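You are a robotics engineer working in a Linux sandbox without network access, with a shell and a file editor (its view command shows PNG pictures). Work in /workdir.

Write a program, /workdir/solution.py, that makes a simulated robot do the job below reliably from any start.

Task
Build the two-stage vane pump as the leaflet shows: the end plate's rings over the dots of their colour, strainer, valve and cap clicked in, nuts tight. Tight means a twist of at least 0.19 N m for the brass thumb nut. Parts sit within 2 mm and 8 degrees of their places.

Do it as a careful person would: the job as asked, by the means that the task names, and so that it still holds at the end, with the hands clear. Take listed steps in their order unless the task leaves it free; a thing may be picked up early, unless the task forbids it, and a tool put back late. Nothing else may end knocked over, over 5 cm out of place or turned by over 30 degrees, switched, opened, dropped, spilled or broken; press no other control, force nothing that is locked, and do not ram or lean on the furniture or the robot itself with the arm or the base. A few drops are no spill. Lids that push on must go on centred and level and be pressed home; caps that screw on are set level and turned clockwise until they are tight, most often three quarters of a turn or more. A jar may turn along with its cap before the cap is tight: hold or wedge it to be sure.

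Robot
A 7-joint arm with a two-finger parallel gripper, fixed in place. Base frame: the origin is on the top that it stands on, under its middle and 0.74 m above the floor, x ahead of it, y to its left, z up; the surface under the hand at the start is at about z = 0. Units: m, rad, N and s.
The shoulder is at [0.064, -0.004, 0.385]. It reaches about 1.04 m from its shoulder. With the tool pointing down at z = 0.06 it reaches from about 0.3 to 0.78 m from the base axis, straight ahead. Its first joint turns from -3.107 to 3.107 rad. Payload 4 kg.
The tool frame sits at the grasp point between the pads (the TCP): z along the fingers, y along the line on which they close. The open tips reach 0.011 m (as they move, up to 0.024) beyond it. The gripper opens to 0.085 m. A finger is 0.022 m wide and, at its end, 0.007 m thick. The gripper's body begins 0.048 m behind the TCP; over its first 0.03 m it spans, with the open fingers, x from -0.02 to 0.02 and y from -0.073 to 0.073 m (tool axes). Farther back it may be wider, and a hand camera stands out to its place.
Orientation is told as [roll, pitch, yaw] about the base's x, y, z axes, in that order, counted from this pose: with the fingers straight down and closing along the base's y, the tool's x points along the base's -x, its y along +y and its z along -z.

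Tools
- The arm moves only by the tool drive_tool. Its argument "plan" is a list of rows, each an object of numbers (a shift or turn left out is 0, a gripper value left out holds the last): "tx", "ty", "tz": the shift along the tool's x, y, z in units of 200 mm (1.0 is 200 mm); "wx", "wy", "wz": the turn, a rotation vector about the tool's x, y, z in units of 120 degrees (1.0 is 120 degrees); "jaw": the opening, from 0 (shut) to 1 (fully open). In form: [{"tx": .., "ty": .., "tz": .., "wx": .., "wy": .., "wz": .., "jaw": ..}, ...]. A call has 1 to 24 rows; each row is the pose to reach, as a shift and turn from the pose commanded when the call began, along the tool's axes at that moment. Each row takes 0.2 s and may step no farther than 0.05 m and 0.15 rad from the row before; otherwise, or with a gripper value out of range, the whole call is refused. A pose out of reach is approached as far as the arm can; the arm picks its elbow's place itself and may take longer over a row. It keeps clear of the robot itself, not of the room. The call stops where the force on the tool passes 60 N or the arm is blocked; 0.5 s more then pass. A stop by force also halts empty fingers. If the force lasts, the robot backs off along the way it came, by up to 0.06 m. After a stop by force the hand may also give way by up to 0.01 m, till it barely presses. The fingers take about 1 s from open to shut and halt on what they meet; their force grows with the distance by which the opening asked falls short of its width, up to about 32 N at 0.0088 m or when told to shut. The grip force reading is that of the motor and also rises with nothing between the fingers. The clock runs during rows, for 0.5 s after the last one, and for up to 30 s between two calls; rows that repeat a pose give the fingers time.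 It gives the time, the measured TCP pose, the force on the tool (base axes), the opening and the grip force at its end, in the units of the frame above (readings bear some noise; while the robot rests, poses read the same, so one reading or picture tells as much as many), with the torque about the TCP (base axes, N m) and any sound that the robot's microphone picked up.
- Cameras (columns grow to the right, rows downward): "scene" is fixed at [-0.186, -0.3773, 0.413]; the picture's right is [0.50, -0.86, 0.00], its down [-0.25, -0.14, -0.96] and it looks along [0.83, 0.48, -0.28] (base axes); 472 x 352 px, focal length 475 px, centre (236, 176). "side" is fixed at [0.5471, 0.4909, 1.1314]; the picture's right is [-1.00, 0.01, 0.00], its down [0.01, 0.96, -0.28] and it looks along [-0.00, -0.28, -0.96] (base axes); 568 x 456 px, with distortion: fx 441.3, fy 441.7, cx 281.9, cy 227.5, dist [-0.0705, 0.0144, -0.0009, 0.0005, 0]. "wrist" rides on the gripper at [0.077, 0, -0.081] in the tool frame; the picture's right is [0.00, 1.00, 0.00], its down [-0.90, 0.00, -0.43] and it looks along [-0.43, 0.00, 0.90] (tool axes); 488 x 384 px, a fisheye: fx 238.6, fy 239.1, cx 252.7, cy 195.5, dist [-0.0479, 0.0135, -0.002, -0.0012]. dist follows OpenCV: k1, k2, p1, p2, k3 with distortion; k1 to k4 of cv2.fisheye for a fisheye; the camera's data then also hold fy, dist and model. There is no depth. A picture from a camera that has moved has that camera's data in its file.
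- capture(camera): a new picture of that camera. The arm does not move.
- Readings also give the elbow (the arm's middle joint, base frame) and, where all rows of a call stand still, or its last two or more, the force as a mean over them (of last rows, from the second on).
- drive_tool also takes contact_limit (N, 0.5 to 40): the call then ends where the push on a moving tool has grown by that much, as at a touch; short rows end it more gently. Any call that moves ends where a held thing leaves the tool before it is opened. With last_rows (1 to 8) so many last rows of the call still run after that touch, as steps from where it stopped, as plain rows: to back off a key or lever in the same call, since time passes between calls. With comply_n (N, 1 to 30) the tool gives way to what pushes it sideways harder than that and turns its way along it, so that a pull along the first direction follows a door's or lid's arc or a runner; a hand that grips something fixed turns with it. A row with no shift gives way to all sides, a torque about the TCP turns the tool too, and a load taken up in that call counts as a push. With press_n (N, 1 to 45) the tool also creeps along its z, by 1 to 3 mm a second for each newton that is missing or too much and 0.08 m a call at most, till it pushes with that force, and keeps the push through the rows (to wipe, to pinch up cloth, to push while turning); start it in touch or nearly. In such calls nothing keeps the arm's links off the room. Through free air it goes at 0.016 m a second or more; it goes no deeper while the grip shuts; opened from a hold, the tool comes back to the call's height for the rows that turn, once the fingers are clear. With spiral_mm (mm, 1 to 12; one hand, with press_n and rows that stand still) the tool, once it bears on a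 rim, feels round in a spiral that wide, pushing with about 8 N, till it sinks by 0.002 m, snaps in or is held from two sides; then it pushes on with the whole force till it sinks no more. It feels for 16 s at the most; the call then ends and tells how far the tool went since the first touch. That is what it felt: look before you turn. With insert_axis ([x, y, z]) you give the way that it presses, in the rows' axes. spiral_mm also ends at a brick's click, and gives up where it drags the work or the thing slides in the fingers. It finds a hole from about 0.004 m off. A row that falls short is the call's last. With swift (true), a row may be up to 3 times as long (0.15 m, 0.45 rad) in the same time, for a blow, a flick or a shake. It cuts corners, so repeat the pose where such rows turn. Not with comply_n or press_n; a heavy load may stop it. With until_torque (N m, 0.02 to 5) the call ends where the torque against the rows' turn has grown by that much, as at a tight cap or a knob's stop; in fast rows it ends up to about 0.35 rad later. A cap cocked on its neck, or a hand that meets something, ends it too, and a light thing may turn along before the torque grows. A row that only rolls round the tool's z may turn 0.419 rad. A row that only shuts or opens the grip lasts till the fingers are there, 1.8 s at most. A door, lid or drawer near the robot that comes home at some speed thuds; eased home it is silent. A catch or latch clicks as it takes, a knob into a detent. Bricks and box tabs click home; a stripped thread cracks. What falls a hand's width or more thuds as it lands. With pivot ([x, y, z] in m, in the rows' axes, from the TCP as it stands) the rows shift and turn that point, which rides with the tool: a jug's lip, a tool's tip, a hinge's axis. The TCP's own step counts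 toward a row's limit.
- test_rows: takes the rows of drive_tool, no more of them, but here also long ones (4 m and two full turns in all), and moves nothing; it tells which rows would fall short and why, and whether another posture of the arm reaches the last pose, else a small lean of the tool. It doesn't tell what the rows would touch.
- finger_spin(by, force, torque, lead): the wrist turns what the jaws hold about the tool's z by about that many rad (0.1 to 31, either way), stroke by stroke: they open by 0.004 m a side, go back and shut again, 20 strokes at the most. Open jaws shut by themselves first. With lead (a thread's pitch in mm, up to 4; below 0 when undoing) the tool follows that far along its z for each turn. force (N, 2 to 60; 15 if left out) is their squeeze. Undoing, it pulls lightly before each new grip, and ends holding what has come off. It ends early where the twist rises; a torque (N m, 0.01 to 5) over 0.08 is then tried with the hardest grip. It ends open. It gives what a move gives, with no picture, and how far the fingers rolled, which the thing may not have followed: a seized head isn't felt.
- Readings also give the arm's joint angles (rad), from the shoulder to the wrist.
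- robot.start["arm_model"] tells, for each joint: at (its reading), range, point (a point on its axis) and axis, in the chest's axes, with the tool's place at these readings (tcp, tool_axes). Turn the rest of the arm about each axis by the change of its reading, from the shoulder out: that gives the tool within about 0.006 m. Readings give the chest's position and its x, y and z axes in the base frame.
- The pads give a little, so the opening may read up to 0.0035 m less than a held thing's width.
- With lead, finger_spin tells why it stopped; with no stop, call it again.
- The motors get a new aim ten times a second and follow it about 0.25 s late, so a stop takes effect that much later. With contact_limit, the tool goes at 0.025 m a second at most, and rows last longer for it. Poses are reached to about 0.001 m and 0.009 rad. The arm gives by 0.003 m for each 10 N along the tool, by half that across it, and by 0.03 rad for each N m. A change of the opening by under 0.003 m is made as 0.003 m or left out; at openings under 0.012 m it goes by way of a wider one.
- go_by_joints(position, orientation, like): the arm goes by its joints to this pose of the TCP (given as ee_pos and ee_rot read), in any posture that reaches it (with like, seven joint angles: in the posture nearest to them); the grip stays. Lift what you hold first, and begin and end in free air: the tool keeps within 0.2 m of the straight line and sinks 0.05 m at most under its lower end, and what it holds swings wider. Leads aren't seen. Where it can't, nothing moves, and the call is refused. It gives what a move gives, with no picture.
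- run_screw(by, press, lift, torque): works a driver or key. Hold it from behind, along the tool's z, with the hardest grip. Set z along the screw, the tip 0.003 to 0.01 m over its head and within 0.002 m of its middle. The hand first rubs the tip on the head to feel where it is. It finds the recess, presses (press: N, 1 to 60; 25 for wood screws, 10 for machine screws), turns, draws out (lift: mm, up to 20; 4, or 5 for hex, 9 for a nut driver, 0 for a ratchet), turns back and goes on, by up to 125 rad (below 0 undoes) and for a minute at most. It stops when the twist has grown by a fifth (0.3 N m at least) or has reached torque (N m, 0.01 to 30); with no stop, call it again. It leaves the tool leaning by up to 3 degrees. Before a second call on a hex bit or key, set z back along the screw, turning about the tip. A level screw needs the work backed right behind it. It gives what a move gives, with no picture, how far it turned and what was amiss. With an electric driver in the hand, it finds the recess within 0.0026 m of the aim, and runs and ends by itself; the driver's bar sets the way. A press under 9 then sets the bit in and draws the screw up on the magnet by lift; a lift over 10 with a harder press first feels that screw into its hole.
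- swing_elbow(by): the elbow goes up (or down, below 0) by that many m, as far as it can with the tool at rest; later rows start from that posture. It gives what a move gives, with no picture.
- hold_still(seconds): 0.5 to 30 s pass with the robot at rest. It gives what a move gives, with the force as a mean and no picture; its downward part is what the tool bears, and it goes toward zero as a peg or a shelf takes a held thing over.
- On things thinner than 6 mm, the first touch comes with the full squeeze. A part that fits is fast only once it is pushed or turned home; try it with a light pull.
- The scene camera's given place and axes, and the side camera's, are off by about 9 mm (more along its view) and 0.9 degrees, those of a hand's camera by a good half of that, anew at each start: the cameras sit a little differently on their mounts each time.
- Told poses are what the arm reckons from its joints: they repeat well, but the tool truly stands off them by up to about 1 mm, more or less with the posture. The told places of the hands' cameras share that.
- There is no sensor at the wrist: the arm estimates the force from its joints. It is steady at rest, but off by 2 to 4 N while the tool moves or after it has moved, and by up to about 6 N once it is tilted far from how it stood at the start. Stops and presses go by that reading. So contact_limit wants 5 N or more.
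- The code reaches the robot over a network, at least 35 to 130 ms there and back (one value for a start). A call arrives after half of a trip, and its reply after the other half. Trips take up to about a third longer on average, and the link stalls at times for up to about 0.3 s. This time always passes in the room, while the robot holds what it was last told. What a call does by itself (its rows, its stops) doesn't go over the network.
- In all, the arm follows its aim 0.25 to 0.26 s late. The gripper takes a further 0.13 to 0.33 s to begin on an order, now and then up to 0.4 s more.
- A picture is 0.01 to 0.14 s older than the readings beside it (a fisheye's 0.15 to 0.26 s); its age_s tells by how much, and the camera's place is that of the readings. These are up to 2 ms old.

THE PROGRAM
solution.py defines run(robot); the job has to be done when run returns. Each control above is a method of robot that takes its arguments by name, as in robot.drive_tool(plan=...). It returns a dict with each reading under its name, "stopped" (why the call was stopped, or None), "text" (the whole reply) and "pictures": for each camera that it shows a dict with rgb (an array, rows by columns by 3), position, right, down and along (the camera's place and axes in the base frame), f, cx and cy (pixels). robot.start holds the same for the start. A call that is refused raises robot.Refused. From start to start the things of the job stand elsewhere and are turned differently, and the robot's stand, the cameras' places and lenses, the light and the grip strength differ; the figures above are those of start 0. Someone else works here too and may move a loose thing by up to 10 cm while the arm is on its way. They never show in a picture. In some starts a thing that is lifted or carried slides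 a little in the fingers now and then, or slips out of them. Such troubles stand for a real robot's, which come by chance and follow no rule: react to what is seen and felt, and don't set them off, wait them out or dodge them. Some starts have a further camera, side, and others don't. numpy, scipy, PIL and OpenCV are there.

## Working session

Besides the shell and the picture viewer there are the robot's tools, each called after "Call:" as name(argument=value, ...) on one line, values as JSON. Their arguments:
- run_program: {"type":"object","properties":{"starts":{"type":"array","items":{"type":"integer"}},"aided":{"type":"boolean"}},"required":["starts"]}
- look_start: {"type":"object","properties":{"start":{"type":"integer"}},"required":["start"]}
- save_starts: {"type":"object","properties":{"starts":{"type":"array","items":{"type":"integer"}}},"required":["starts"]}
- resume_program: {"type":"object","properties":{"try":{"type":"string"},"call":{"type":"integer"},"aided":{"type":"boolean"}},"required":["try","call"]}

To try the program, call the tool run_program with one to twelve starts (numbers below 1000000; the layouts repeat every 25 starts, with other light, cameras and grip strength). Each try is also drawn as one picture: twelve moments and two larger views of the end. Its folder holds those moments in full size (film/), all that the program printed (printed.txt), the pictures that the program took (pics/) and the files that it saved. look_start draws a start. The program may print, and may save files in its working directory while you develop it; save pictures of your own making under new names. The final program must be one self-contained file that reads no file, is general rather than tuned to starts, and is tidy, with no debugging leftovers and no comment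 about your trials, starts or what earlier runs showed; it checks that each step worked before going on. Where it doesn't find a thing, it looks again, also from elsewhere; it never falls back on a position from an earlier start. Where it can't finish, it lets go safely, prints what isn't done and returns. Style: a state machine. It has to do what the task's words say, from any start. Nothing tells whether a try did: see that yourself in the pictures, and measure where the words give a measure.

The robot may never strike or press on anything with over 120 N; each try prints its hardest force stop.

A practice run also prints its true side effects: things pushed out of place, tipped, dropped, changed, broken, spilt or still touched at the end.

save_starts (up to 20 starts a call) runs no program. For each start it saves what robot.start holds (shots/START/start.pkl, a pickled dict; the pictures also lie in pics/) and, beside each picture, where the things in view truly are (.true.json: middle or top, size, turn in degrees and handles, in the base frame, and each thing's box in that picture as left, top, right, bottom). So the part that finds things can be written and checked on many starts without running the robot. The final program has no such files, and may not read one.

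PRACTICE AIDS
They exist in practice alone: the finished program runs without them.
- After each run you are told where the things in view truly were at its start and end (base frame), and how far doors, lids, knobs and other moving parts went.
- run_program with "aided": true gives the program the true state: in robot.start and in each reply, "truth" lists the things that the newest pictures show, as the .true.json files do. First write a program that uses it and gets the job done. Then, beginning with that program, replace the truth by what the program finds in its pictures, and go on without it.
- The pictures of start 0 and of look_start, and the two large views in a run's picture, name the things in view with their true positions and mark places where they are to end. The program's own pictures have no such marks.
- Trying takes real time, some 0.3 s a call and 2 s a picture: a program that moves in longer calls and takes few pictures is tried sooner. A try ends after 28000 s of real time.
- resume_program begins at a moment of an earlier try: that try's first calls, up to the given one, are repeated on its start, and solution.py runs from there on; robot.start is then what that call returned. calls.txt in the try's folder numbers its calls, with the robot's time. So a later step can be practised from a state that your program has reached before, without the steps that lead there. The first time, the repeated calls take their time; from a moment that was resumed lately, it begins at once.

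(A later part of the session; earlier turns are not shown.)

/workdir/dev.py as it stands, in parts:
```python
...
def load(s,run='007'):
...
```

View /workdir/runs/039_start27/film.png

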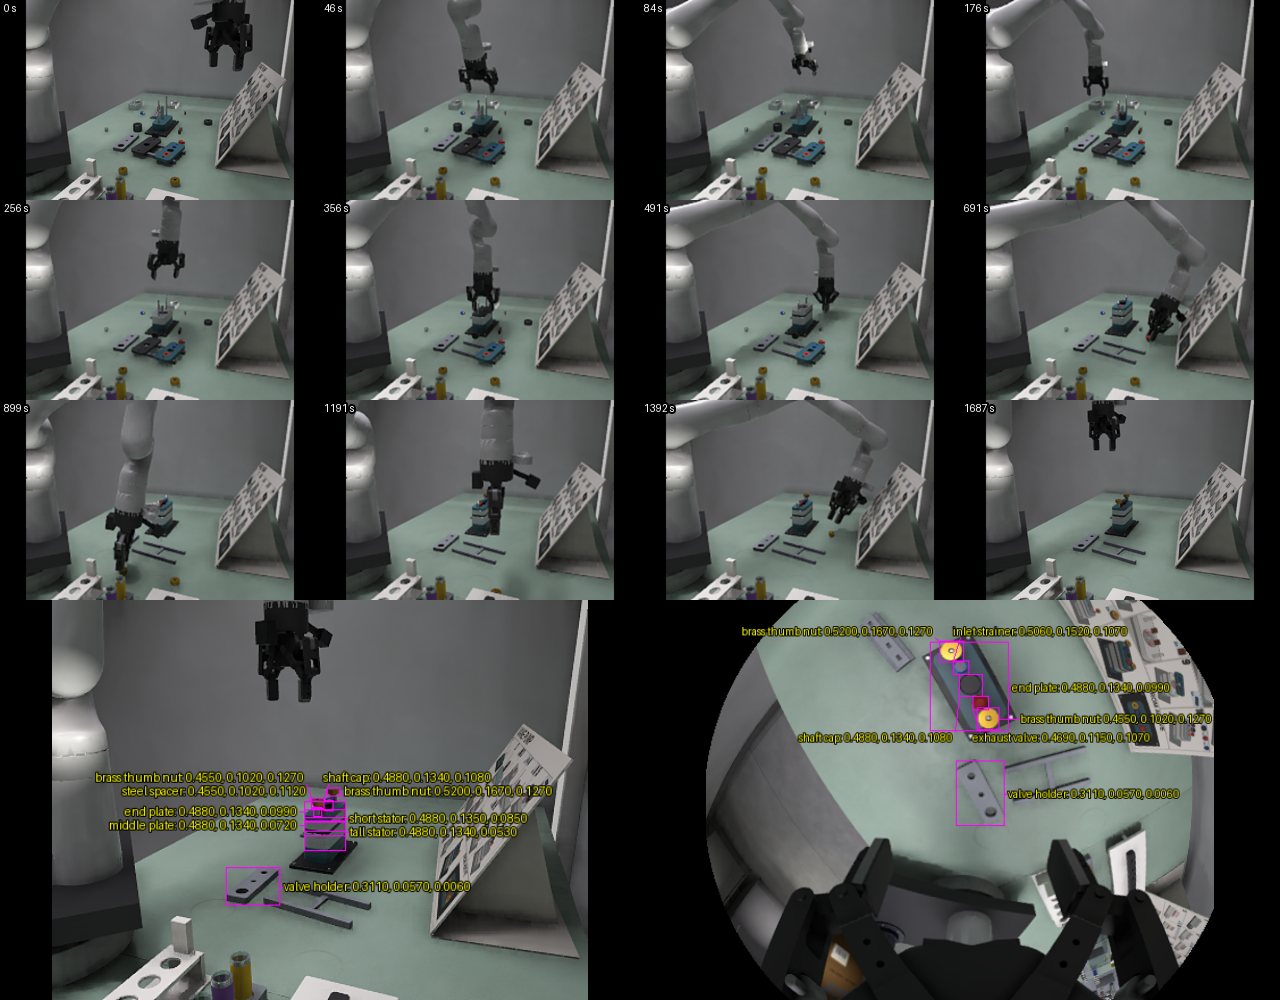

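Call:
run_program(starts=[39,40,41,42,49,73,71,53,51,56])

```text
start 39: the program ran to its end; ended at 1694 s after 743 calls; force stops 0; side effects: none; picture: runs/040_start39/film.png
truly, at the start (base frame, m): tall stator middle [0.696, 0.283, 0.015], turned -36.0 degrees; tall rotor middle [0.343, 0.262, 0.015], turned 124.0 degrees; tall vane middle [0.552, 0.353, 0.023], turned -117.0 degrees; tall vane middle [0.538, 0.326, 0.023], turned -117.0 degrees; middle plate middle [0.425, 0.023, 0.016], turned -156.0 degrees; short stator middle [0.507, 0.468, 0.009], turned 19.0 degrees; short rotor middle [0.801, 0.434, 0.009], turned 115.0 degrees; short vane middle [0.635, 0.224, 0.009], turned 145.0 degrees; end plate middle [0.461, -0.059, 0.017], turned -156.0 degrees; steel spacer middle [0.339, 0.157, 0.008], turned 12.0 degrees; steel spacer middle [0.3, 0.311, 0.008], turned 75.0 degrees; inlet strainer middle [0.352, -0.11, 0.009], turned -93.0 degrees; exhaust valve middle [0.618, 0.06, 0.009], turned -93.0 degrees; shaft cap middle [0.435, 0.175, 0.013], turned 42.0 degrees; brass thumb nut middle [0.698, 0.162, 0.007], turned -152.0 degrees; brass thumb nut middle [0.335, -0.049, 0.007], turned -39.0 degrees
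truly, at the end (base frame, m): tall stator middle [0.524, 0.169, 0.053], turned 45.0 degrees; tall rotor middle [0.522, 0.171, 0.053], turned 45.0 degrees; tall vane middle [0.512, 0.161, 0.053], turned -135.0 degrees; tall vane middle [0.532, 0.182, 0.053], turned -137.0 degrees; middle plate middle [0.524, 0.17, 0.072], turned -135.0 degrees; short stator middle [0.523, 0.169, 0.085], turned 45.0 degrees; short rotor middle [0.521, 0.171, 0.085], turned -135.0 degrees; short vane middle [0.51, 0.16, 0.085], turned -135.0 degrees; end plate middle [0.524, 0.17, 0.099], turned -135.0 degrees; steel spacer middle [0.556, 0.202, 0.112], turned 27.0 degrees; steel spacer middle [0.491, 0.137, 0.112], turned 75.0 degrees; inlet strainer middle [0.542, 0.188, 0.107], turned -122.0 degrees; exhaust valve middle [0.505, 0.151, 0.107], turned -121.0 degrees; shaft cap middle [0.524, 0.17, 0.108], turned -108.0 degrees; brass thumb nut middle [0.556, 0.202, 0.127], turned -148.0 degrees; brass thumb nut middle [0.491, 0.137, 0.127], turned -14.0 degrees
bring: the arm was stopped on its way
approach: the nut isn't where it was
bring: the arm was stopped on its way

start 40: the program ran to its end; ended at 1798 s after 793 calls; force stops 0; side effects: none; picture: runs/040_start40/film.png
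truly, at the start (base frame, m): tall stator middle [0.521, 0.473, 0.015], turned 54.0 degrees; tall rotor middle [0.337, 0.264, 0.015], turned 156.0 degrees; tall vane middle [0.688, 0.392, 0.023], turned -109.0 degrees; tall vane middle [0.678, 0.363, 0.023], turned -109.0 degrees; middle plate middle [0.377, 0.009, 0.016], turned -136.0 degrees; short stator middle [0.673, 0.542, 0.009], turned -153.0 degrees; short rotor middle [0.774, 0.492, 0.009], turned -139.0 degrees; short vane middle [0.52, 0.054, 0.009], turned -166.0 degrees; short vane middle [0.586, 0.295, 0.009], turned 41.0 degrees; end plate middle [0.439, -0.056, 0.017], turned -136.0 degrees; steel spacer middle [0.222, 0.157, 0.008], turned 53.0 degrees; steel spacer middle [0.211, 0.114, 0.008], turned 133.0 degrees; inlet strainer middle [0.425, 0.336, 0.009], turned 104.0 degrees; exhaust valve middle [0.65, 0.237, 0.009], turned -88.0 degrees; shaft cap middle [0.561, 0.121, 0.009], turned 83.0 degrees; brass thumb nut middle [0.339, -0.136, 0.007], turned -34.0 degrees
truly, at the end (base frame, m): tall stator middle [0.488, 0.205, 0.053], turned 45.0 degrees; tall rotor middle [0.487, 0.207, 0.053], turned -135.0 degrees; tall vane middle [0.476, 0.196, 0.053], turned -135.0 degrees; tall vane middle [0.498, 0.217, 0.053], turned -135.0 degrees; middle plate middle [0.488, 0.205, 0.072], turned -135.0 degrees; short stator middle [0.488, 0.205, 0.085], turned -135.0 degrees; short rotor middle [0.487, 0.207, 0.085], turned -135.0 degrees; short vane middle [0.476, 0.196, 0.085], turned -135.0 degrees; short vane middle [0.497, 0.217, 0.085], turned 45.0 degrees; end plate middle [0.488, 0.205, 0.099], turned -135.0 degrees; steel spacer middle [0.521, 0.237, 0.112], turned 53.0 degrees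; steel spacer middle [0.456, 0.172, 0.112], turned 146.0 degrees; inlet strainer middle [0.507, 0.223, 0.107], turned 66.0 degrees; exhaust valve middle [0.47, 0.186, 0.107], turned -125.0 degrees; shaft cap middle [0.488, 0.205, 0.108], turned 115.0 degrees; brass thumb nut middle [0.455, 0.172, 0.127], turned -1.0 degrees
grasp: the tall vane didn't come up
grasp: the middle plate didn't come up
bring: the arm was stopped on its way
approach: the strainer isn't where it was

start 41: the program ran to its end; ended at 1737 s after 762 calls; force stops 0; side effects: none; picture: runs/040_start41/film.png
truly, at the start (base frame, m): tall stator middle [0.661, 0.154, 0.015], turned 41.0 degrees; tall rotor middle [0.413, 0.246, 0.015], turned -91.0 degrees; tall vane middle [0.667, 0.411, 0.023], turned -140.0 degrees; tall vane middle [0.644, 0.392, 0.023], turned -140.0 degrees; middle plate middle [0.399, 0.021, 0.016], turned -129.0 degrees; short stator middle [0.902, 0.177, 0.009], turned -45.0 degrees; short rotor middle [0.729, 0.379, 0.009], turned 113.0 degrees; short vane middle [0.67, 0.342, 0.009], turned -116.0 degrees; short vane middle [0.675, 0.087, 0.009], turned 146.0 degrees; end plate middle [0.469, -0.036, 0.017], turned -129.0 degrees; steel spacer middle [0.305, -0.063, 0.008], turned -120.0 degrees; steel spacer middle [0.463, 0.1, 0.008], turned 75.0 degrees; inlet strainer middle [0.483, 0.227, 0.009], turned 105.0 degrees; exhaust valve middle [0.595, 0.009, 0.009], turned -10.0 degrees; shaft cap middle [0.545, 0.271, 0.011], turned -131.0 degrees; brass thumb nut middle [0.274, 0.199, 0.007], turned -120.0 degrees
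truly, at the end (base frame, m): tall stator middle [0.523, 0.17, 0.053], turned 45.0 degrees; tall rotor middle [0.522, 0.172, 0.053], turned -135.0 degrees; tall vane middle [0.511, 0.162, 0.053], turned 43.0 degrees; tall vane middle [0.533, 0.182, 0.053], turned -136.0 degrees; middle plate middle [0.523, 0.17, 0.072], turned -135.0 degrees; short stator middle [0.523, 0.17, 0.085], turned 45.0 degrees; short rotor middle [0.522, 0.171, 0.085], turned 45.0 degrees; short vane middle [0.511, 0.161, 0.085], turned -134.0 degrees; short vane middle [0.532, 0.182, 0.085], turned -135.0 degrees; end plate middle [0.523, 0.17, 0.099], turned -135.0 degrees; steel spacer middle [0.491, 0.138, 0.112], turned -60.0 degrees; steel spacer middle [0.555, 0.202, 0.112], turned 102.0 degrees; inlet strainer middle [0.541, 0.188, 0.107], turned -9.0 degrees; exhaust valve middle [0.505, 0.152, 0.107], turned 39.0 degrees; shaft cap middle [0.523, 0.17, 0.108], turned -35.0 degrees; brass thumb nut middle [0.556, 0.202, 0.127], turned -162.0 degrees
approach: the strainer isn't where it was
grasp: the fingers haven't got the strainer
bring: the arm was stopped on its way

start 42: the program ran to its end; ended at 1413 s after 591 calls; force stops 0; side effects: none; picture: runs/040_start42/film.png
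truly, at the start (base frame, m): tall stator middle [0.46, 0.396, 0.015], turned -170.0 degrees; tall rotor middle [0.456, 0.192, 0.015], turned 51.0 degrees; tall vane middle [0.641, 0.356, 0.023], turned -130.0 degrees; tall vane middle [0.622, 0.333, 0.023], turned -130.0 degrees; middle plate middle [0.397, 0.001, 0.016], turned -103.0 degrees; short stator middle [0.759, 0.351, 0.009], turned -65.0 degrees; short rotor middle [0.605, 0.484, 0.009], turned 26.0 degrees; short vane middle [0.896, 0.39, 0.009], turned 50.0 degrees; end plate middle [0.485, -0.019, 0.017], turned -103.0 degrees; steel spacer middle [0.57, 0.082, 0.008], turned 16.0 degrees; steel spacer middle [0.183, 0.128, 0.008], turned 139.0 degrees; inlet strainer middle [0.663, 0.114, 0.009], turned 78.0 degrees; exhaust valve middle [0.375, 0.221, 0.009], turned 10.0 degrees; shaft cap middle [0.619, 0.057, 0.009], turned 140.0 degrees; brass thumb nut middle [0.473, -0.178, 0.007], turned -23.0 degrees; brass thumb nut middle [0.356, -0.117, 0.007], turned -86.0 degrees
truly, at the end (base frame, m): tall stator middle [0.523, 0.17, 0.053], turned -135.0 degrees; tall rotor middle [0.521, 0.171, 0.053], turned 45.0 degrees; tall vane middle [0.511, 0.161, 0.053], turned -138.0 degrees; tall vane middle [0.531, 0.182, 0.053], turned -134.0 degrees; middle plate middle [0.523, 0.17, 0.072], turned -135.0 degrees; short stator middle [0.523, 0.17, 0.085], turned -135.0 degrees; short rotor middle [0.522, 0.172, 0.085], turned 45.0 degrees; short vane middle [0.511, 0.162, 0.085], turned 46.0 degrees; end plate middle [0.523, 0.17, 0.099], turned -135.0 degrees; steel spacer middle [0.556, 0.202, 0.112], turned 47.0 degrees; steel spacer middle [0.491, 0.137, 0.112], turned 139.0 degrees; inlet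 strainer middle [0.542, 0.188, 0.107], turned -104.0 degrees; exhaust valve middle [0.505, 0.152, 0.107], turned -110.0 degrees; shaft cap middle [0.523, 0.17, 0.108], turned -174.0 degrees; brass thumb nut middle [0.491, 0.137, 0.127], turned 17.0 degrees; brass thumb nut middle [0.556, 0.202, 0.127], turned -65.0 degrees

start 49: the program ran to its end; ended at 1550 s after 668 calls; force stops 0; side effects: none; picture: runs/040_start49/film.png
truly, at the start (base frame, m): tall stator middle [0.703, 0.295, 0.015], turned 45.0 degrees; tall rotor middle [0.624, 0.145, 0.015], turned 84.0 degrees; middle plate middle [0.374, 0.044, 0.016], turned -127.0 degrees; short stator middle [0.562, 0.556, 0.009], turned -122.0 degrees; short rotor middle [0.366, 0.263, 0.009], turned 119.0 degrees; short vane middle [0.444, 0.296, 0.009], turned -31.0 degrees; end plate middle [0.446, -0.009, 0.017], turned -127.0 degrees; steel spacer middle [0.488, 0.127, 0.008], turned -26.0 degrees; steel spacer middle [0.166, 0.075, 0.008], turned 165.0 degrees; inlet strainer middle [0.592, 0.049, 0.009], turned -89.0 degrees; exhaust valve middle [0.314, 0.333, 0.009], turned -4.0 degrees; shaft cap middle [0.235, 0.317, 0.009], turned -97.0 degrees; brass thumb nut middle [0.432, -0.15, 0.007], turned 107.0 degrees; brass thumb nut middle [0.249, -0.046, 0.007], turned 152.0 degrees; valve holder middle [0.311, 0.127, 0.006], turned -135.0 degrees; plate rest middle [0.41, 0.017, 0.006], turned -127.0 degrees
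truly, at the end (base frame, m): tall stator middle [0.488, 0.205, 0.053], turned 45.0 degrees; tall rotor middle [0.487, 0.207, 0.053], turned 45.0 degrees; middle plate middle [0.488, 0.205, 0.072], turned -135.0 degrees; short stator middle [0.488, 0.205, 0.085], turned -135.0 degrees; short rotor middle [0.487, 0.207, 0.085], turned 45.0 degrees; end plate middle [0.488, 0.205, 0.099], turned -135.0 degrees; steel spacer middle [0.521, 0.238, 0.112], turned 52.0 degrees; steel spacer middle [0.456, 0.173, 0.112], turned 180.0 degrees; inlet strainer middle [0.507, 0.223, 0.107], turned -122.0 degrees; exhaust valve middle [0.47, 0.187, 0.107], turned -143.0 degrees; shaft cap middle [0.488, 0.205, 0.108], turned -119.0 degrees; brass thumb nut middle [0.455, 0.172, 0.127], turned 130.0 degrees; brass thumb nut middle [0.52, 0.237, 0.127], turned 175.0 degrees; valve holder middle [0.311, 0.127, 0.006], turned -135.0 degrees; plate rest middle [0.41, 0.017, 0.006], turned -127.0 degrees; vane holder middle [0.5, 0.404, 0.007], turned -126.0 degrees
bring: the arm was stopped on its way
approach: the tall stator isn't where it was

start 73: the program ran to its end; ended at 1504 s after 643 calls; force stops 0; side effects: none; picture: runs/040_start73/film.png
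truly, at the start (base frame, m): tall stator middle [0.891, -0.249, 0.015], turned 24.0 degrees; tall rotor middle [0.74, -0.3, 0.015], turned -50.0 degrees; tall vane middle [0.76, -0.203, 0.023], turned 170.0 degrees; tall vane middle [0.73, -0.198, 0.023], turned 170.0 degrees; middle plate middle [0.324, -0.262, 0.016], turned 170.0 degrees; short stator middle [0.793, -0.526, 0.009], turned -59.0 degrees; short rotor middle [0.586, -0.076, 0.009], turned 51.0 degrees; short vane middle [0.438, -0.223, 0.009], turned 122.0 degrees; end plate middle [0.309, -0.351, 0.017], turned 170.0 degrees; steel spacer middle [0.201, -0.257, 0.008], turned 108.0 degrees; steel spacer middle [0.263, -0.111, 0.008], turned -74.0 degrees; inlet strainer middle [0.718, -0.097, 0.009], turned 128.0 degrees; exhaust valve middle [0.453, -0.369, 0.009], turned -128.0 degrees; shaft cap middle [0.551, -0.154, 0.009], turned -151.0 degrees; brass thumb nut middle [0.544, -0.334, 0.007], turned 138.0 degrees; brass thumb nut middle [0.243, -0.175, 0.007], turned 91.0 degrees
truly, at the end (base frame, m): tall stator middle [0.54, -0.25, 0.053], turned 0.0 degrees; tall rotor middle [0.54, -0.247, 0.053], turned 0.0 degrees; tall vane middle [0.526, -0.247, 0.053], turned 180.0 degrees; tall vane middle [0.555, -0.247, 0.053], turned 180.0 degrees; middle plate middle [0.54, -0.25, 0.072], turned -180.0 degrees; short stator middle [0.54, -0.25, 0.085], turned -180.0 degrees; short rotor middle [0.54, -0.247, 0.085], turned 0.0 degrees; short vane middle [0.556, -0.247, 0.085], turned 180.0 degrees; end plate middle [0.54, -0.25, 0.099], turned 180.0 degrees; steel spacer middle [0.494, -0.25, 0.112], turned 170.0 degrees; steel spacer middle [0.586, -0.25, 0.112], turned -45.0 degrees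; inlet strainer middle [0.566, -0.25, 0.107], turned 12.0 degrees; exhaust valve middle [0.514, -0.25, 0.107], turned 12.0 degrees; shaft cap middle [0.54, -0.25, 0.108], turned -137.0 degrees; brass thumb nut middle [0.586, -0.25, 0.127], turned 147.0 degrees; brass thumb nut middle [0.494, -0.25, 0.127], turned 93.0 degrees

start 71: the program ran to its end; ended at 1606 s after 683 calls; force stops 0; side effects: none; picture: runs/040_start71/film.png
truly, at the start (base frame, m): tall stator middle [0.688, 0.176, 0.015], turned -79.0 degrees; tall rotor middle [0.385, 0.207, 0.015], turned -99.0 degrees; tall vane middle [0.589, 0.395, 0.023], turned -162.0 degrees; tall vane middle [0.561, 0.385, 0.023], turned -162.0 degrees; middle plate middle [0.417, 0.044, 0.016], turned -138.0 degrees; short stator middle [0.877, 0.372, 0.009], turned -141.0 degrees; short rotor middle [0.796, 0.28, 0.009], turned 87.0 degrees; short vane middle [0.523, 0.119, 0.017], turned 86.0 degrees; short vane middle [0.43, 0.315, 0.009], turned -169.0 degrees; end plate middle [0.478, -0.022, 0.017], turned -138.0 degrees; steel spacer middle [0.576, 0.057, 0.008], turned 53.0 degrees; steel spacer middle [0.593, 0.139, 0.008], turned 17.0 degrees; inlet strainer middle [0.285, 0.104, 0.009], turned -84.0 degrees; exhaust valve middle [0.392, -0.061, 0.009], turned 177.0 degrees; shaft cap middle [0.417, -0.11, 0.009], turned 106.0 degrees; brass thumb nut middle [0.314, -0.038, 0.007], turned 67.0 degrees
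truly, at the end (base frame, m): tall stator middle [0.523, 0.17, 0.053], turned -135.0 degrees; tall rotor middle [0.522, 0.172, 0.053], turned -135.0 degrees; middle plate middle [0.524, 0.17, 0.072], turned -135.0 degrees; short stator middle [0.523, 0.17, 0.085], turned -135.0 degrees; short rotor middle [0.522, 0.172, 0.085], turned 45.0 degrees; end plate middle [0.523, 0.17, 0.099], turned -135.0 degrees; steel spacer middle [0.491, 0.137, 0.112], turned 84.0 degrees; steel spacer middle [0.556, 0.202, 0.112], turned 58.0 degrees; inlet strainer middle [0.542, 0.188, 0.107], turned -67.0 degrees; exhaust valve middle [0.505, 0.151, 0.107], turned -99.0 degrees; shaft cap middle [0.524, 0.17, 0.109], turned 167.0 degrees; brass thumb nut middle [0.556, 0.202, 0.127], turned 89.0 degrees; brass thumb nut middle [0.491, 0.137, 0.127], turned -155.0 degrees; valve holder middle [0.347, 0.092, 0.006], turned -135.0 degrees; plate rest middle [0.447, 0.011, 0.006], turned -138.0 degrees; vane holder middle [0.546, 0.381, 0.007], turned -161.0 degrees
grasp: the fingers haven't got the strainer

start 53: the program ran to its end; ended at 1478 s after 595 calls; force stops 0; side effects: none; picture: runs/040_start53/film.png
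truly, at the start (base frame, m): tall stator middle [0.327, -0.657, 0.015], turned -38.0 degrees; tall rotor middle [0.518, -0.663, 0.015], turned 13.0 degrees; tall vane middle [0.416, -0.454, 0.023], turned 110.0 degrees; middle plate middle [0.084, -0.396, 0.016], turned 119.0 degrees; short stator middle [0.355, -0.815, 0.009], turned -140.0 degrees; short rotor middle [0.357, -0.534, 0.009], turned 7.0 degrees; short vane middle [0.177, -0.668, 0.009], turned -46.0 degrees; short vane middle [0.307, -0.42, 0.009], turned -36.0 degrees; end plate middle [0.005, -0.44, 0.017], turned 119.0 degrees; steel spacer middle [-0.095, -0.405, 0.008], turned -122.0 degrees; steel spacer middle [0.157, -0.467, 0.008], turned 84.0 degrees; inlet strainer middle [0.178, -0.603, 0.009], turned 2.0 degrees; exhaust valve middle [-0.167, -0.412, 0.009], turned 98.0 degrees; shaft cap middle [0.143, -0.635, 0.009], turned 163.0 degrees; brass thumb nut middle [0.093, -0.24, 0.007], turned -179.0 degrees; brass thumb nut middle [0.036, -0.297, 0.007], turned -21.0 degrees
truly, at the end (base frame, m): tall stator middle [0.24, -0.523, 0.053], turned -45.0 degrees; tall rotor middle [0.242, -0.521, 0.053], turned -41.0 degrees; tall vane middle [0.253, -0.532, 0.053], turned 137.0 degrees; middle plate middle [0.241, -0.523, 0.072], turned 135.0 degrees; short stator middle [0.241, -0.523, 0.085], turned -45.0 degrees; short rotor middle [0.243, -0.521, 0.085], turned -45.0 degrees; short vane middle [0.233, -0.511, 0.085], turned -45.0 degrees; short vane middle [0.253, -0.532, 0.085], turned -45.0 degrees; end plate middle [0.241, -0.523, 0.099], turned 135.0 degrees; steel spacer middle [0.208, -0.49, 0.112], turned -11.0 degrees; steel spacer middle [0.273, -0.556, 0.112],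 turned 99.0 degrees; inlet strainer middle [0.26, -0.542, 0.107], turned 134.0 degrees; exhaust valve middle [0.223, -0.505, 0.107], turned 126.0 degrees; shaft cap middle [0.241, -0.523, 0.108], turned -167.0 degrees; brass thumb nut middle [0.208, -0.491, 0.127], turned 173.0 degrees; brass thumb nut middle [0.273, -0.556, 0.127], turned -12.0 degrees
grasp: the fingers haven't got the spacer

start 51: the program ran to its end; ended at 1533 s after 689 calls; force stops 0; side effects: none; picture: runs/040_start51/film.png
truly, at the start (base frame, m): tall stator middle [0.64, 0.544, 0.015], turned 0.0 degrees; tall rotor middle [0.631, 0.126, 0.015], turned 123.0 degrees; middle plate middle [0.37, 0.07, 0.016], turned -141.0 degrees; short stator middle [0.851, 0.354, 0.009], turned 108.0 degrees; short rotor middle [0.511, 0.35, 0.009], turned -31.0 degrees; short vane middle [0.582, 0.07, 0.009], turned -165.0 degrees; end plate middle [0.427, 0.001, 0.017], turned -141.0 degrees; steel spacer middle [0.427, 0.288, 0.008], turned -58.0 degrees; steel spacer middle [0.569, 0.145, 0.008], turned 97.0 degrees; inlet strainer middle [0.48, -0.118, 0.009], turned -126.0 degrees; exhaust valve middle [0.21, 0.004, 0.009], turned -160.0 degrees; shaft cap middle [0.541, 0.199, 0.017], turned -78.0 degrees; brass thumb nut middle [0.298, -0.094, 0.007], turned -60.0 degrees; brass thumb nut middle [0.266, -0.034, 0.007], turned -113.0 degrees; valve holder middle [0.311, 0.127, 0.006], turned -135.0 degrees
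truly, at the end (base frame, m): tall stator middle [0.488, 0.205, 0.053], turned 45.0 degrees; tall rotor middle [0.486, 0.207, 0.053], turned -136.0 degrees; middle plate middle [0.488, 0.205, 0.072], turned -135.0 degrees; short stator middle [0.488, 0.205, 0.085], turned 45.0 degrees; short rotor middle [0.486, 0.207, 0.085], turned 45.0 degrees; end plate middle [0.488, 0.205, 0.099], turned -135.0 degrees; steel spacer middle [0.456, 0.172, 0.112], turned -57.0 degrees; steel spacer middle [0.521, 0.238, 0.112], turned 127.0 degrees; inlet strainer middle [0.506, 0.223, 0.107], turned -109.0 degrees; exhaust valve middle [0.47, 0.186, 0.107], turned -124.0 degrees; shaft cap middle [0.488, 0.205, 0.108], turned -124.0 degrees; brass thumb nut middle [0.455, 0.172, 0.127], turned -47.0 degrees; brass thumb nut middle [0.52, 0.237, 0.127], turned -99.0 degrees; valve holder middle [0.311, 0.127, 0.006], turned -135.0 degrees; plate rest middle [0.398, 0.036, 0.006], turned -141.0 degrees; pump leaflet middle [0.733, 0.003, 0.133], turned -133.0 degrees

start 56: the program ran to its end; ended at 1361 s after 568 calls; force stops 0; side effects: none; picture: runs/040_start56/film.png
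truly, at the start (base frame, m): tall stator middle [0.739, 0.202, 0.015], turned -40.0 degrees; tall rotor middle [0.499, 0.467, 0.015], turned -66.0 degrees; tall vane middle [0.485, 0.349, 0.023], turned -107.0 degrees; tall vane middle [0.476, 0.321, 0.023], turned -107.0 degrees; middle plate middle [0.359, -0.056, 0.016], turned -115.0 degrees; short stator middle [0.725, 0.348, 0.009], turned 143.0 degrees; short rotor middle [0.621, 0.301, 0.009], turned -11.0 degrees; short vane middle [0.689, 0.302, 0.009], turned 45.0 degrees; end plate middle [0.44, -0.094, 0.017], turned -115.0 degrees; steel spacer middle [0.571, 0.077, 0.008], turned 149.0 degrees; steel spacer middle [0.319, 0.191, 0.008], turned -3.0 degrees; inlet strainer middle [0.688, 0.091, 0.009], turned -77.0 degrees; exhaust valve middle [0.603, 0.205, 0.009], turned -39.0 degrees; shaft cap middle [0.52, 0.208, 0.017], turned -144.0 degrees; brass thumb nut middle [0.37, 0.21, 0.007], turned -123.0 degrees; brass thumb nut middle [0.549, -0.027, 0.007], turned -179.0 degrees
truly, at the end (base frame, m): tall stator middle [0.488, 0.134, 0.053], turned 45.0 degrees; tall rotor middle [0.486, 0.136, 0.053], turned -135.0 degrees; tall vane middle [0.476, 0.126, 0.053], turned -137.0 degrees; tall vane middle [0.496, 0.147, 0.053], turned -135.0 degrees; middle plate middle [0.488, 0.134, 0.072], turned -135.0 degrees; short stator middle [0.488, 0.134, 0.085], turned -135.0 degrees; short rotor middle [0.486, 0.136, 0.085], turned 46.0 degrees; short vane middle [0.496, 0.147, 0.085], turned 46.0 degrees; end plate middle [0.488, 0.135, 0.099], turned -135.0 degrees; steel spacer middle [0.52, 0.167, 0.112], turned -170.0 degrees; steel spacer middle [0.456, 0.102, 0.112], turned 12.0 degrees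; inlet strainer middle [0.506, 0.153, 0.107], turned -121.0 degrees; exhaust valve middle [0.469, 0.116, 0.107], turned -139.0 degrees; shaft cap middle [0.488, 0.135, 0.108], turned -17.0 degrees; brass thumb nut middle [0.52, 0.167, 0.127], turned -143.0 degrees; brass thumb nut middle [0.455, 0.102, 0.127], turned -172.0 degrees
```

```bash
cd /workdir; grep -n -A8 "^insert.*cap" runs/040_start71/log.txt | cut -c1-220; python3 - <<'E'
import json,glob
f=sorted(glob.glob('/workdir/shots/0/pics/*.true.json')+glob.glob('/workdir/shots/0/*.true.json'))
print(f)
d=json.load(open(f[0]))
print(type(d), d.keys() if isinstance(d,dict) else len(d))
print(json.dumps(d)[:1500])
E
ls start0/pics runs/040_start39 | head -30
```

```text
212:insert [367 641s real 912 cpu 183] cap
213-   [371 645s] settled [0.1 0.4 8.4] [-0.4  1.  -2.8]
214-   [372 646s] down [-0.2  0.2  4.8] [ 0.2  0.6 -0.3] stopped in row 2: the force on the tool changed by as much as was asked; the commanded pose now lies on the row's line, as far along as the tool got
215-click [372 646s real 916 cpu 183] cap
216-   [374 649s] press [1.9 1.  0.3] [-3.5, -5.5, 29.1] [-0.5 -2.  13.2] 
217-push_home [374 649s real 930 cpu 183] cap
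218-   [379 656s] on top [0.57 0.25 2.4 ] [0.7 1.8 1.1] heard: snap | stopped in row 5: the force on the tool changed by as much as was asked; the commanded pose now lies on the row's line, as far along as the tool got
219-   [381 659s] pushed [0.07 0.25 2.4 ] [-3.0, 0.1, 41.8] heard: snap
220-check [382 661s real 957 cpu 183] cap
['/workdir/shots/0/pics/000_scene.true.json', '/workdir/shots/0/pics/000_side.true.json', '/workdir/shots/0/pics/000_wrist.true.json']
<class 'dict'> dict_keys(['time_s', 'things'])
{"time_s": 0.0, "things": [{"name": "tall stator", "centre": [0.772, 0.382, 0.015], "size": [0.116, 0.054, 0.03], "yaw": 166.0, "tilt": 0, "foot_top_z": [0.0, 0.03], "box": [157, 181, 200, 204]}, {"name": "tall rotor", "centre": [0.649, 0.14, 0.015], "size": [0.035, 0.036, 0.029], "yaw": -121.0, "tilt": 0, "foot_top_z": [0.0, 0.029], "box": [224, 215, 240, 233]}, {"name": "tall vane", "centre": [0.63, 0.384, 0.023], "size": [0.01, 0.005, 0.029], "yaw": -111.0, "tilt": 0, "foot_top_z": [0.008, 0.037], "box": [141, 199, 145, 209]}, {"name": "tall vane", "centre": [0.619, 0.356, 0.023], "size": [0.01, 0.005, 0.029], "yaw": -111.0, "tilt": 0, "foot_top_z": [0.008, 0.037], "box": [147, 202, 151, 213]}, {"name": "middle plate", "centre": [0.381, 0.013, 0.016], "size": [0.116, 0.054, 0.008], "yaw": -124.0, "tilt": 0, "foot_top_z": [0.012, 0.02], "box": [189, 271, 241, 312]}, {"name": "short stator", "centre": [0.909, 0.308, 0.009], "size": [0.116, 0.054, 0.018], "yaw": 86.0, "tilt": 0, "foot_top_z": [0.0, 0.018], "box": [208, 177, 249, 193]}, {"name": "short rotor", "centre": [0.617, 0.498, 0.009], "size": [0.035, 0.036, 0.017], "yaw": 35.0, "tilt": 0, "foot_top_z": [0.0, 0.017], "box": [99, 199, 114, 210]}, {"name": "short vane", "centre": [0.463, 0.371, 0.009], "size": [0.01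, 0.005, 0.017], "yaw": -9.0, "tilt": 0, "foot_top_z": [0.0, 0.017], "box": [94, 230, 100, 239]}, {"name": "end plate", "centre": [0.456, -0.038, 0.017], "size": [0.116, 0.054, 0.01], "yaw": -124.0, "tilt": 0, 
runs/040_start39:
calls.txt
film
film.png
k
legs.txt
log.txt
pics
printed.txt
solution.py
st
sur1.pkl
sur2.pkl
sur3.pkl
sur4.pkl

start0/pics:
000_scene.json
000_scene.png
000_side.json
000_side.png
000_wrist.json
000_wrist.png
```

```bash
cd /workdir && grep -h -B3 -A1 " on top " runs/03[149]*/log.txt runs/040*/log.txt | grep -v "^click\|^--" | cut -c1-110 | head -80; sed -n 220,224p runs/040_start71/log.txt | cut -c1-200
```

```text
   [538 1002s] press [ 1.  -1.  -0.7] [-6.1, -1.5, 21.5] [-2.5  0.4  6.7] 
push_home [538 1002s real 1169 cpu 196] strainer
   [543 1008s] on top [ 0.31 -0.5   1.75] [-0.8  1.3  1.4] stopped in row 5: the force on the tool changed by 
   [545 1011s] pushed [-0.49 -0.6   0.45] [-5.4, -1.2, 41.4] heard: snap
   [462 806s] press [1.5 0.1 1.3] [-7.7, -2.0, 29.3] [0.2 3.2 3.6] 
push_home [462 806s real 952 cpu 145] strainer
   [467 813s] on top [-0.04  0.01  1.38] [-0.7  0.1  0.6] stopped in row 5: the force on the tool changed by a
   [469 815s] pushed [-0.64 -0.59  0.18] [-5.8, -3.1, 40.8] heard: snap
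   [565 1050s] press [ 1.8 -0.1 -0.2] [-3.9, -3.7, 23.6] [-0.7 -1.5  9.2] 
push_home [565 1050s real 1468 cpu 305] strainer
   [570 1057s] on top [ 0.43 -0.63  2.13] [-0.5 -0.5  0.6] stopped in row 5: the force on the tool changed by 
   [572 1059s] pushed [-0.37 -1.03  0.83] [-5.2, -3.3, 41.1] heard: snap
   [464 809s] press [ 2.5 -0.5 -1.5] [-7.1, -2.5, 24.3] [-3.4  0.7  8.6] 
push_home [464 809s real 994 cpu 130] strainer
   [469 815s] on top [ 0.11 -0.08  7.2 ] [-2.2 -0.8  2. ] stopped in row 5: the force on the tool changed by a
   [471 818s] pushed [0.31 1.42 0.6 ] [-2.8, 0.4, 28.2] heard: snap
   [374 649s] press [1.9 1.  0.3] [-3.5, -5.5, 29.1] [-0.5 -2.  13.2] 
push_home [374 649s real 930 cpu 183] cap
   [379 656s] on top [0.57 0.25 2.4 ] [0.7 1.8 1.1] heard: snap | stopped in row 5: the force on the tool chan
   [381 659s] pushed [0.07 0.25 2.4 ] [-3.0, 0.1, 41.8] heard: snap
check [382 661s real 957 cpu 183] cap
   [385 664s] seat cap sup 0.66 n 189 merit 0.35 [0.3 0.7 1.4] [-0. -0.  0.] 
   [385 664s] empty valve sup 0.25 n 88 merit 0.11
choose [385 664s real 959 cpu 183] valve
approach [385 664s real 983 cpu 192] valve
```

View /workdir/start0/pics/000_side.png

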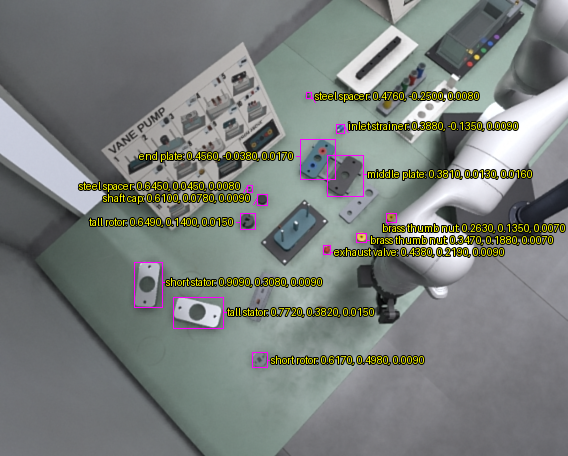

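```bash
cd /workdir && export OMP_NUM_THREADS=1 && cat > t60.py <<'E'
import pickle,glob,numpy as np,sys
rows={}
for d in sorted(glob.glob('runs/03[1349]_start*')):
    fs=sorted(glob.glob(d+'/k/*.pkl'))
    last={}
    for f in fs[len(fs)//4:]:
        k=pickle.load(open(f,'rb')); B=k['base']
        yaw=np.round(np.arctan2(B[1,0],B[0,0])/(np.pi/4))*np.pi/4
        R=np.array([[np.cos(yaw),-np.sin(yaw)],[np.sin(yaw),np.cos(yaw)]])
        c=np.round(B[:2,3]@R,2)
        for t in k['truth'] or []:
            p=(np.array(t['centre'][:2])@R-c)*1000
            if np.abs(p).max()<55 and t['centre'][2]>0.04 and t['centre'][2]<0.13:
                last[(t['name'],p[0]>0 and ('vane' in t['name'] or 'spacer' in t['name'] or 'nut' in t['name']))]=(p,t['centre'][2],t['yaw']-np.degrees(yaw),t['tilt'])
    for (n,s),(p,z,y,tl) in last.items(): rows.setdefault(n,[]).append((abs(p[0]) if n.split()[-1] in('vane','spacer','nut','valve','strainer') else p[0],p[1],z*1000,(y+90)%180-90,min(tl,180-tl),d[5:]))
np.set_printoptions(precision=1,suppress=True,linewidth=200)
for n,r in rows.items():
    a=np.array([x[:5] for x in r]); print('%-16s n=%d'%(n,len(a)),'med',np.median(a,0),'min',a.min(0),'max',a.max(0))
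    if 'vane' in n: print('   x',np.sort(a[:,0])[[0,1,2,5,10,-11,-6,-5,-4,-3,-2,-1]],' y',np.sort(a[:,1])[[0,1,2,5,-6,-3,-2,-1]], 'dev',np.sort(np.hypot(a[:,0]-14.7,a[:,1]+2.6))[-8:])
E
python3 t60.py
```

```text
tall stator      n=39 med [ 0.   0.1 53.   0.   0. ] min [-0.7 -0.6 53.  -1.   0. ] max [ 0.7  1.  53.   0.   0. ]
tall rotor       n=39 med [-0.1 -2.5 53.   0.   0. ] min [-0.7 -3.4 53.  -3.   0. ] max [ 0.7 -1.8 53.   1.   0. ]
tall vane        n=53 med [15.  -2.5 53.   0.   0. ] min [13.4 -3.4 53.  -6.   0. ] max [ 16.   -1.8 104.    4.    0. ]
   x [13.4 13.7 14.2 14.4 14.7 15.3 15.6 15.7 15.8 15.9 15.9 16. ]  y [-3.4 -3.4 -3.2 -3.2 -1.8 -1.8 -1.8 -1.8] dev [1.2 1.2 1.2 1.3 1.3 1.4 1.4 1.5]
middle plate     n=39 med [-0.   0.3 72.   0.   0. ] min [-0.7 -0.6 72.  -1.   0. ] max [ 1.1  1.  72.   1.   0. ]
short rotor      n=39 med [-0.  -2.5 85.   0.   0. ] min [-0.7 -3.4 85.  -2.   0. ] max [ 0.7 -1.8 85.   2.   0. ]
short stator     n=39 med [-0.  -0.4 85.   0.   0. ] min [-0.7 -0.6 85.   0.   0. ] max [ 0.7  0.3 85.   0.   0. ]
short vane       n=78 med [14.7 -2.5 85.   0.   0. ] min [13.6 -3.2 85.  -7.   0. ] max [15.8 -1.1 85.   5.   0. ]
   x [13.6 13.7 13.8 13.9 14.1 15.4 15.6 15.6 15.6 15.6 15.6 15.8]  y [-3.2 -3.2 -3.2 -3.2 -1.8 -1.1 -1.1 -1.1] dev [1.2 1.2 1.2 1.3 1.3 1.5 1.5 1.6]
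end plate        n=39 med [-0.   0.3 99.   0.   0. ] min [-0.8 -0.6 99.   0.   0. ] max [ 0.7  1.  99.   0.   0. ]
shaft cap        n=39 med [ -0.    0.3 108.   10.    0. ] min [ -0.8  -0.6 108.  -84.    0. ] max [  0.7   1.  108.   88.    0. ]
exhaust valve    n=38 med [ 25.9   0.1 107.    9.    0. ] min [ 25.1  -0.6 107.  -84.    0. ] max [ 27.    0.3 107.   42.    1. ]
inlet strainer   n=37 med [ 26.2   0.  107.   10.    0. ] min [ 25.3  -0.6 107.  -56.    0. ] max [ 26.7   0.3 107.   60.    0. ]
steel spacer     n=72 med [ 46.    0.3 112.    2.5   0. ] min [ 45.   -0.6 112.  -86.    0. ] max [ 47.   1. 112.  86.   0.]
brass thumb nut  n=62 med [ 46.    0.3 127.  -11.5   0. ] min [ 45.3  -0.6 127.  -90.    0. ] max [ 46.6   0.3 127.   87.    0. ]
```

```bash
cd /workdir && export OMP_NUM_THREADS=1 && cat >> t60.py <<'E'
for n in ('tall vane','short vane','tall rotor','short rotor'):
    r=rows[n]; y=np.array([x[3] for x in r]); print(n,dict(zip(*[v.tolist() for v in np.unique(np.round(y),return_counts=True)])))
    print([(x[5],round(x[3]),round(x[2])) for x in r if abs(x[3])>=4.5 or x[2]>100])
E
python3 t60.py | tail -8
```

```text
tall vane {-6.0: 1, -4.0: 2, -3.0: 1, -2.0: 6, -1.0: 10, 0.0: 24, 1.0: 4, 2.0: 2, 3.0: 2, 4.0: 1}
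[('031_start13', -6, 53), ('033_start18', 0, 104)]
short vane {-7.0: 1, -3.0: 5, -2.0: 3, -1.0: 3, 0.0: 41, 1.0: 10, 2.0: 7, 3.0: 4, 4.0: 2, 5.0: 2}
[('031_start12', 5, 85), ('031_start7', -7, 85), ('039_start33', 5, 85)]
tall rotor {-3.0: 1, -1.0: 5, 0.0: 30, 1.0: 3}
[]
short rotor {-2.0: 2, -1.0: 3, 0.0: 23, 1.0: 8, 2.0: 3}
[]
```

```bash
cd /workdir && export OMP_NUM_THREADS=1 && cat > t61.py <<'E'
import pickle,glob,numpy as np,sys
for d,name in (('031_start7','short'),('031_start13','tall'),('031_start12','short'),('039_start33','short')):
    print(d); prev=None
    for f in sorted(glob.glob('runs/'+d+'/k/*.pkl')):
        k=pickle.load(open(f,'rb')); B=k['base']
        yaw=np.round(np.arctan2(B[1,0],B[0,0])/(np.pi/4))*np.pi/4
        R=np.array([[np.cos(yaw),-np.sin(yaw)],[np.sin(yaw),np.cos(yaw)]]); c=np.round(B[:2,3]@R,2); o=[]
        for t in k['truth'] or []:
            p=(np.array(t['centre'][:2])@R-c)*1000
            if np.abs(p).max()<55 and t['centre'][2]>0.04 and t['name'] in(name+' vane',name+' rotor'):
                o.append((t['name'][-5:],*p.round(1).tolist(),round(t['centre'][2]*1000),round((t['yaw']-np.degrees(yaw)+90)%180-90),t['tilt']))
        if o and o!=prev: print('  ',f.split('/')[-1][:-4],o); prev=o
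E
python3 t61.py | cut -c1-200 | head -70
```

```text
031_start7
   0378_hand_short_rotor [('rotor', -0.0, -3.2, 127, 0, 0)]
   0389_seat_short_rotor [('rotor', 0.7, -2.5, 85, 4, 0)]
   0429_hand_short_vane [('rotor', 0.7, -2.5, 85, 4, 0), (' vane', -15.6, -3.2, 122, 0, 1)]
   0443_seat_short_vane [('rotor', -0.0, -1.8, 85, -4, 0), (' vane', -14.9, -1.1, 85, -7, 0)]
   0458_hand_short_vane [('rotor', -0.0, -1.8, 85, -4, 0), (' vane', 14.8, -2.5, 123, 0, 1), (' vane', -14.9, -1.1, 85, -7, 0)]
   0467_seat_short_vane [('rotor', -0.0, -1.8, 85, -3, 0), (' vane', 14.8, -2.5, 85, 0, 0), (' vane', -14.9, -1.1, 85, -7, 0)]
   0697_seat_strainer [('rotor', -0.0, -1.8, 85, -2, 0), (' vane', 14.8, -2.5, 85, 0, 0), (' vane', -14.9, -1.1, 85, -7, 0)]
031_start13
   0070_hand_tall_rotor [('rotor', -0.3, -1.1, 133, 0, 0)]
   0080_seat_tall_rotor [('rotor', 1.1, -2.5, 53, 0, 0)]
   0169_hand_tall_vane [('rotor', 1.1, -2.5, 53, 0, 0), (' vane', -16.6, -1.8, 105, 0, 0)]
   0179_seat_tall_vane [('rotor', 0.4, -3.2, 53, 1, 0), (' vane', -15.9, -2.5, 53, 0, 0)]
   0194_hand_tall_vane [('rotor', 0.4, -3.2, 53, 1, 0), (' vane', 13.1, -1.8, 104, 0, 1), (' vane', -15.9, -2.5, 53, 0, 0)]
   0204_seat_tall_vane [('rotor', 0.4, -3.2, 53, -1, 0), (' vane', 15.9, -3.2, 53, -6, 0), (' vane', -15.2, -3.2, 53, 1, 0)]
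031_start12
   0218_hand_short_rotor [('rotor', -0.2, -2.5, 127, 0, 0)]
   0225_seat_short_rotor [('rotor', 0.5, -3.2, 85, 0, 0)]
   0380_seat_short_stator [('rotor', -0.2, -2.5, 85, 0, 0)]
   0394_hand_short_vane [('rotor', -0.2, -2.5, 85, 0, 0), (' vane', -15.1, -3.2, 123, 0, 1)]
   0405_seat_short_vane [('rotor', -0.2, -2.5, 85, 2, 0), (' vane', -14.4, -2.5, 85, 3, 0)]
   0420_hand_short_vane [('rotor', -0.2, -2.5, 85, 2, 0), (' vane', -14.4, -2.5, 85, 3, 0), (' vane', 15.3, -2.5, 123, 0, 2)]
   0429_seat_short_vane [('rotor', -0.2, -2.5, 85, 1, 0), (' vane', -14.4, -2.5, 85, 3, 0), (' vane', 15.3, -2.5, 85, 5, 0)]
039_start33
   0248_hand_short_rotor [('rotor', -0.9, -1.8, 126, 0, 0)]
   0255_seat_short_rotor [('rotor', -0.2, -2.5, 85, -1, 0)]
   0347_hand_short_vane [('rotor', -0.2, -2.5, 85, -1, 0), (' vane', -14.4, -2.5, 123, 0, 1)]
   0358_seat_short_vane [('rotor', -0.2, -2.5, 85, 0, 0), (' vane', -15.8, -2.5, 85, 5, 0)]
   0366_hover_short_vane [('rotor', -0.2, -2.5, 85, 0, 0)]
   0395_hand_short_vane [('rotor', -0.2, -2.5, 85, 0, 0), (' vane', 13.9, -2.5, 123, 0, 180), (' vane', -15.8, -2.5, 85, 5, 0)]
   0406_seat_short_vane [('rotor', -0.2, -2.5, 85, 0, 0), (' vane', 14.6, -3.2, 85, 3, 180), (' vane', -15.8, -2.5, 85, 5, 0)]
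   0411_hover_end_plate [('rotor', -0.2, -2.5, 85, 0, 0)]
```

```bash
cd /workdir && cp solution.py old/sol_040.py && grep -n "" runs/040_start71/calls.txt | sed -n 368,388p | cut -c1-200; cat > solution.py <<'E'
def run(robot):
    r = robot.capture(camera="wrist")
    for t in r["truth"]:
        if t["name"] in ("shaft cap", "end plate"): print(t)
E
```

```text
368:368 642.5 s drive_tool
369:369 643.4 s drive_tool
370:370 644.2 s drive_tool
371:371 645.1 s drive_tool
372:372 646.3 s drive_tool
373:373 648.0 s drive_tool
374:374 648.8 s drive_tool
375:375 650.9 s drive_tool
376:376 652.2 s drive_tool
377:377 653.6 s drive_tool
378:378 654.5 s drive_tool
379:379 656.4 s drive_tool
380:380 658.1 s drive_tool
381:381 658.9 s drive_tool
382:382 660.6 s drive_tool
383:383 662.7 s drive_tool
384:384 663.7 s drive_tool
385:385 663.9 s capture
386:386 674.5 s drive_tool
387:387 675.9 s drive_tool
388:388 677.9 s go_by_joints
```

Call:
resume_program(try="040_start71", call=385, aided=true)

```text
start 71: the program ran to its end; ended at 664 s after 1 calls; force stops 0; side effects: none; picture: runs/041_start71/film.png
truly, at the start (base frame, m): tall stator middle [0.688, 0.176, 0.015], turned -79.0 degrees; tall rotor middle [0.385, 0.207, 0.015], turned -99.0 degrees; tall vane middle [0.589, 0.395, 0.023], turned -162.0 degrees; tall vane middle [0.561, 0.385, 0.023], turned -162.0 degrees; middle plate middle [0.417, 0.044, 0.016], turned -138.0 degrees; short stator middle [0.877, 0.372, 0.009], turned -141.0 degrees; short rotor middle [0.796, 0.28, 0.009], turned 87.0 degrees; short vane middle [0.523, 0.119, 0.017], turned 86.0 degrees; short vane middle [0.43, 0.315, 0.009], turned -169.0 degrees; end plate middle [0.478, -0.022, 0.017], turned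 -138.0 degrees; steel spacer middle [0.576, 0.057, 0.008], turned 53.0 degrees; steel spacer middle [0.593, 0.139, 0.008], turned 17.0 degrees; inlet strainer middle [0.285, 0.104, 0.009], turned -84.0 degrees; exhaust valve middle [0.392, -0.061, 0.009], turned 177.0 degrees; shaft cap middle [0.417, -0.11, 0.009], turned 106.0 degrees; brass thumb nut middle [0.314, -0.038, 0.007], turned 67.0 degrees
truly, at the end (base frame, m): tall stator middle [0.523, 0.17, 0.053], turned -135.0 degrees; tall rotor middle [0.522, 0.172, 0.053], turned -135.0 degrees; middle plate middle [0.524, 0.17, 0.072], turned -135.0 degrees; short stator middle [0.524, 0.17, 0.085], turned -135.0 degrees; short rotor middle [0.522, 0.172, 0.085], turned 45.0 degrees; end plate middle [0.524, 0.169, 0.099], turned -135.0 degrees; steel spacer middle [0.576, 0.057, 0.008], turned 53.0 degrees; steel spacer middle [0.593, 0.139, 0.008], turned 17.0 degrees; inlet strainer middle [0.285, 0.104, 0.009], turned -84.0 degrees; exhaust valve middle [0.392, -0.061, 0.009], turned 177.0 degrees; shaft cap middle [0.524, 0.169, 0.109], turned 167.0 degrees; brass thumb nut middle [0.314, -0.038, 0.007], turned 67.0 degrees; brass thumb nut middle [0.229, -0.011, 0.007], turned -162.0 degrees; plate rest middle [0.447, 0.011, 0.006], turned -138.0 degrees; valve holder middle [0.347, 0.092, 0.006], turned -135.0 degrees; vane holder middle [0.546, 0.381, 0.007], turned -161.0 degrees
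{'name': 'end plate', 'centre': [0.524, 0.169, 0.099], 'size': [0.116, 0.054, 0.01], 'yaw': -135.0, 'tilt': 0, 'foot_top_z': [0.094, 0.104]}
{'name': 'shaft cap', 'centre': [0.524, 0.169, 0.109], 'size': [0.027, 0.027, 0.018], 'yaw': 167.0, 'tilt': 0, 'foot_top_z': [0.1, 0.118]}
```

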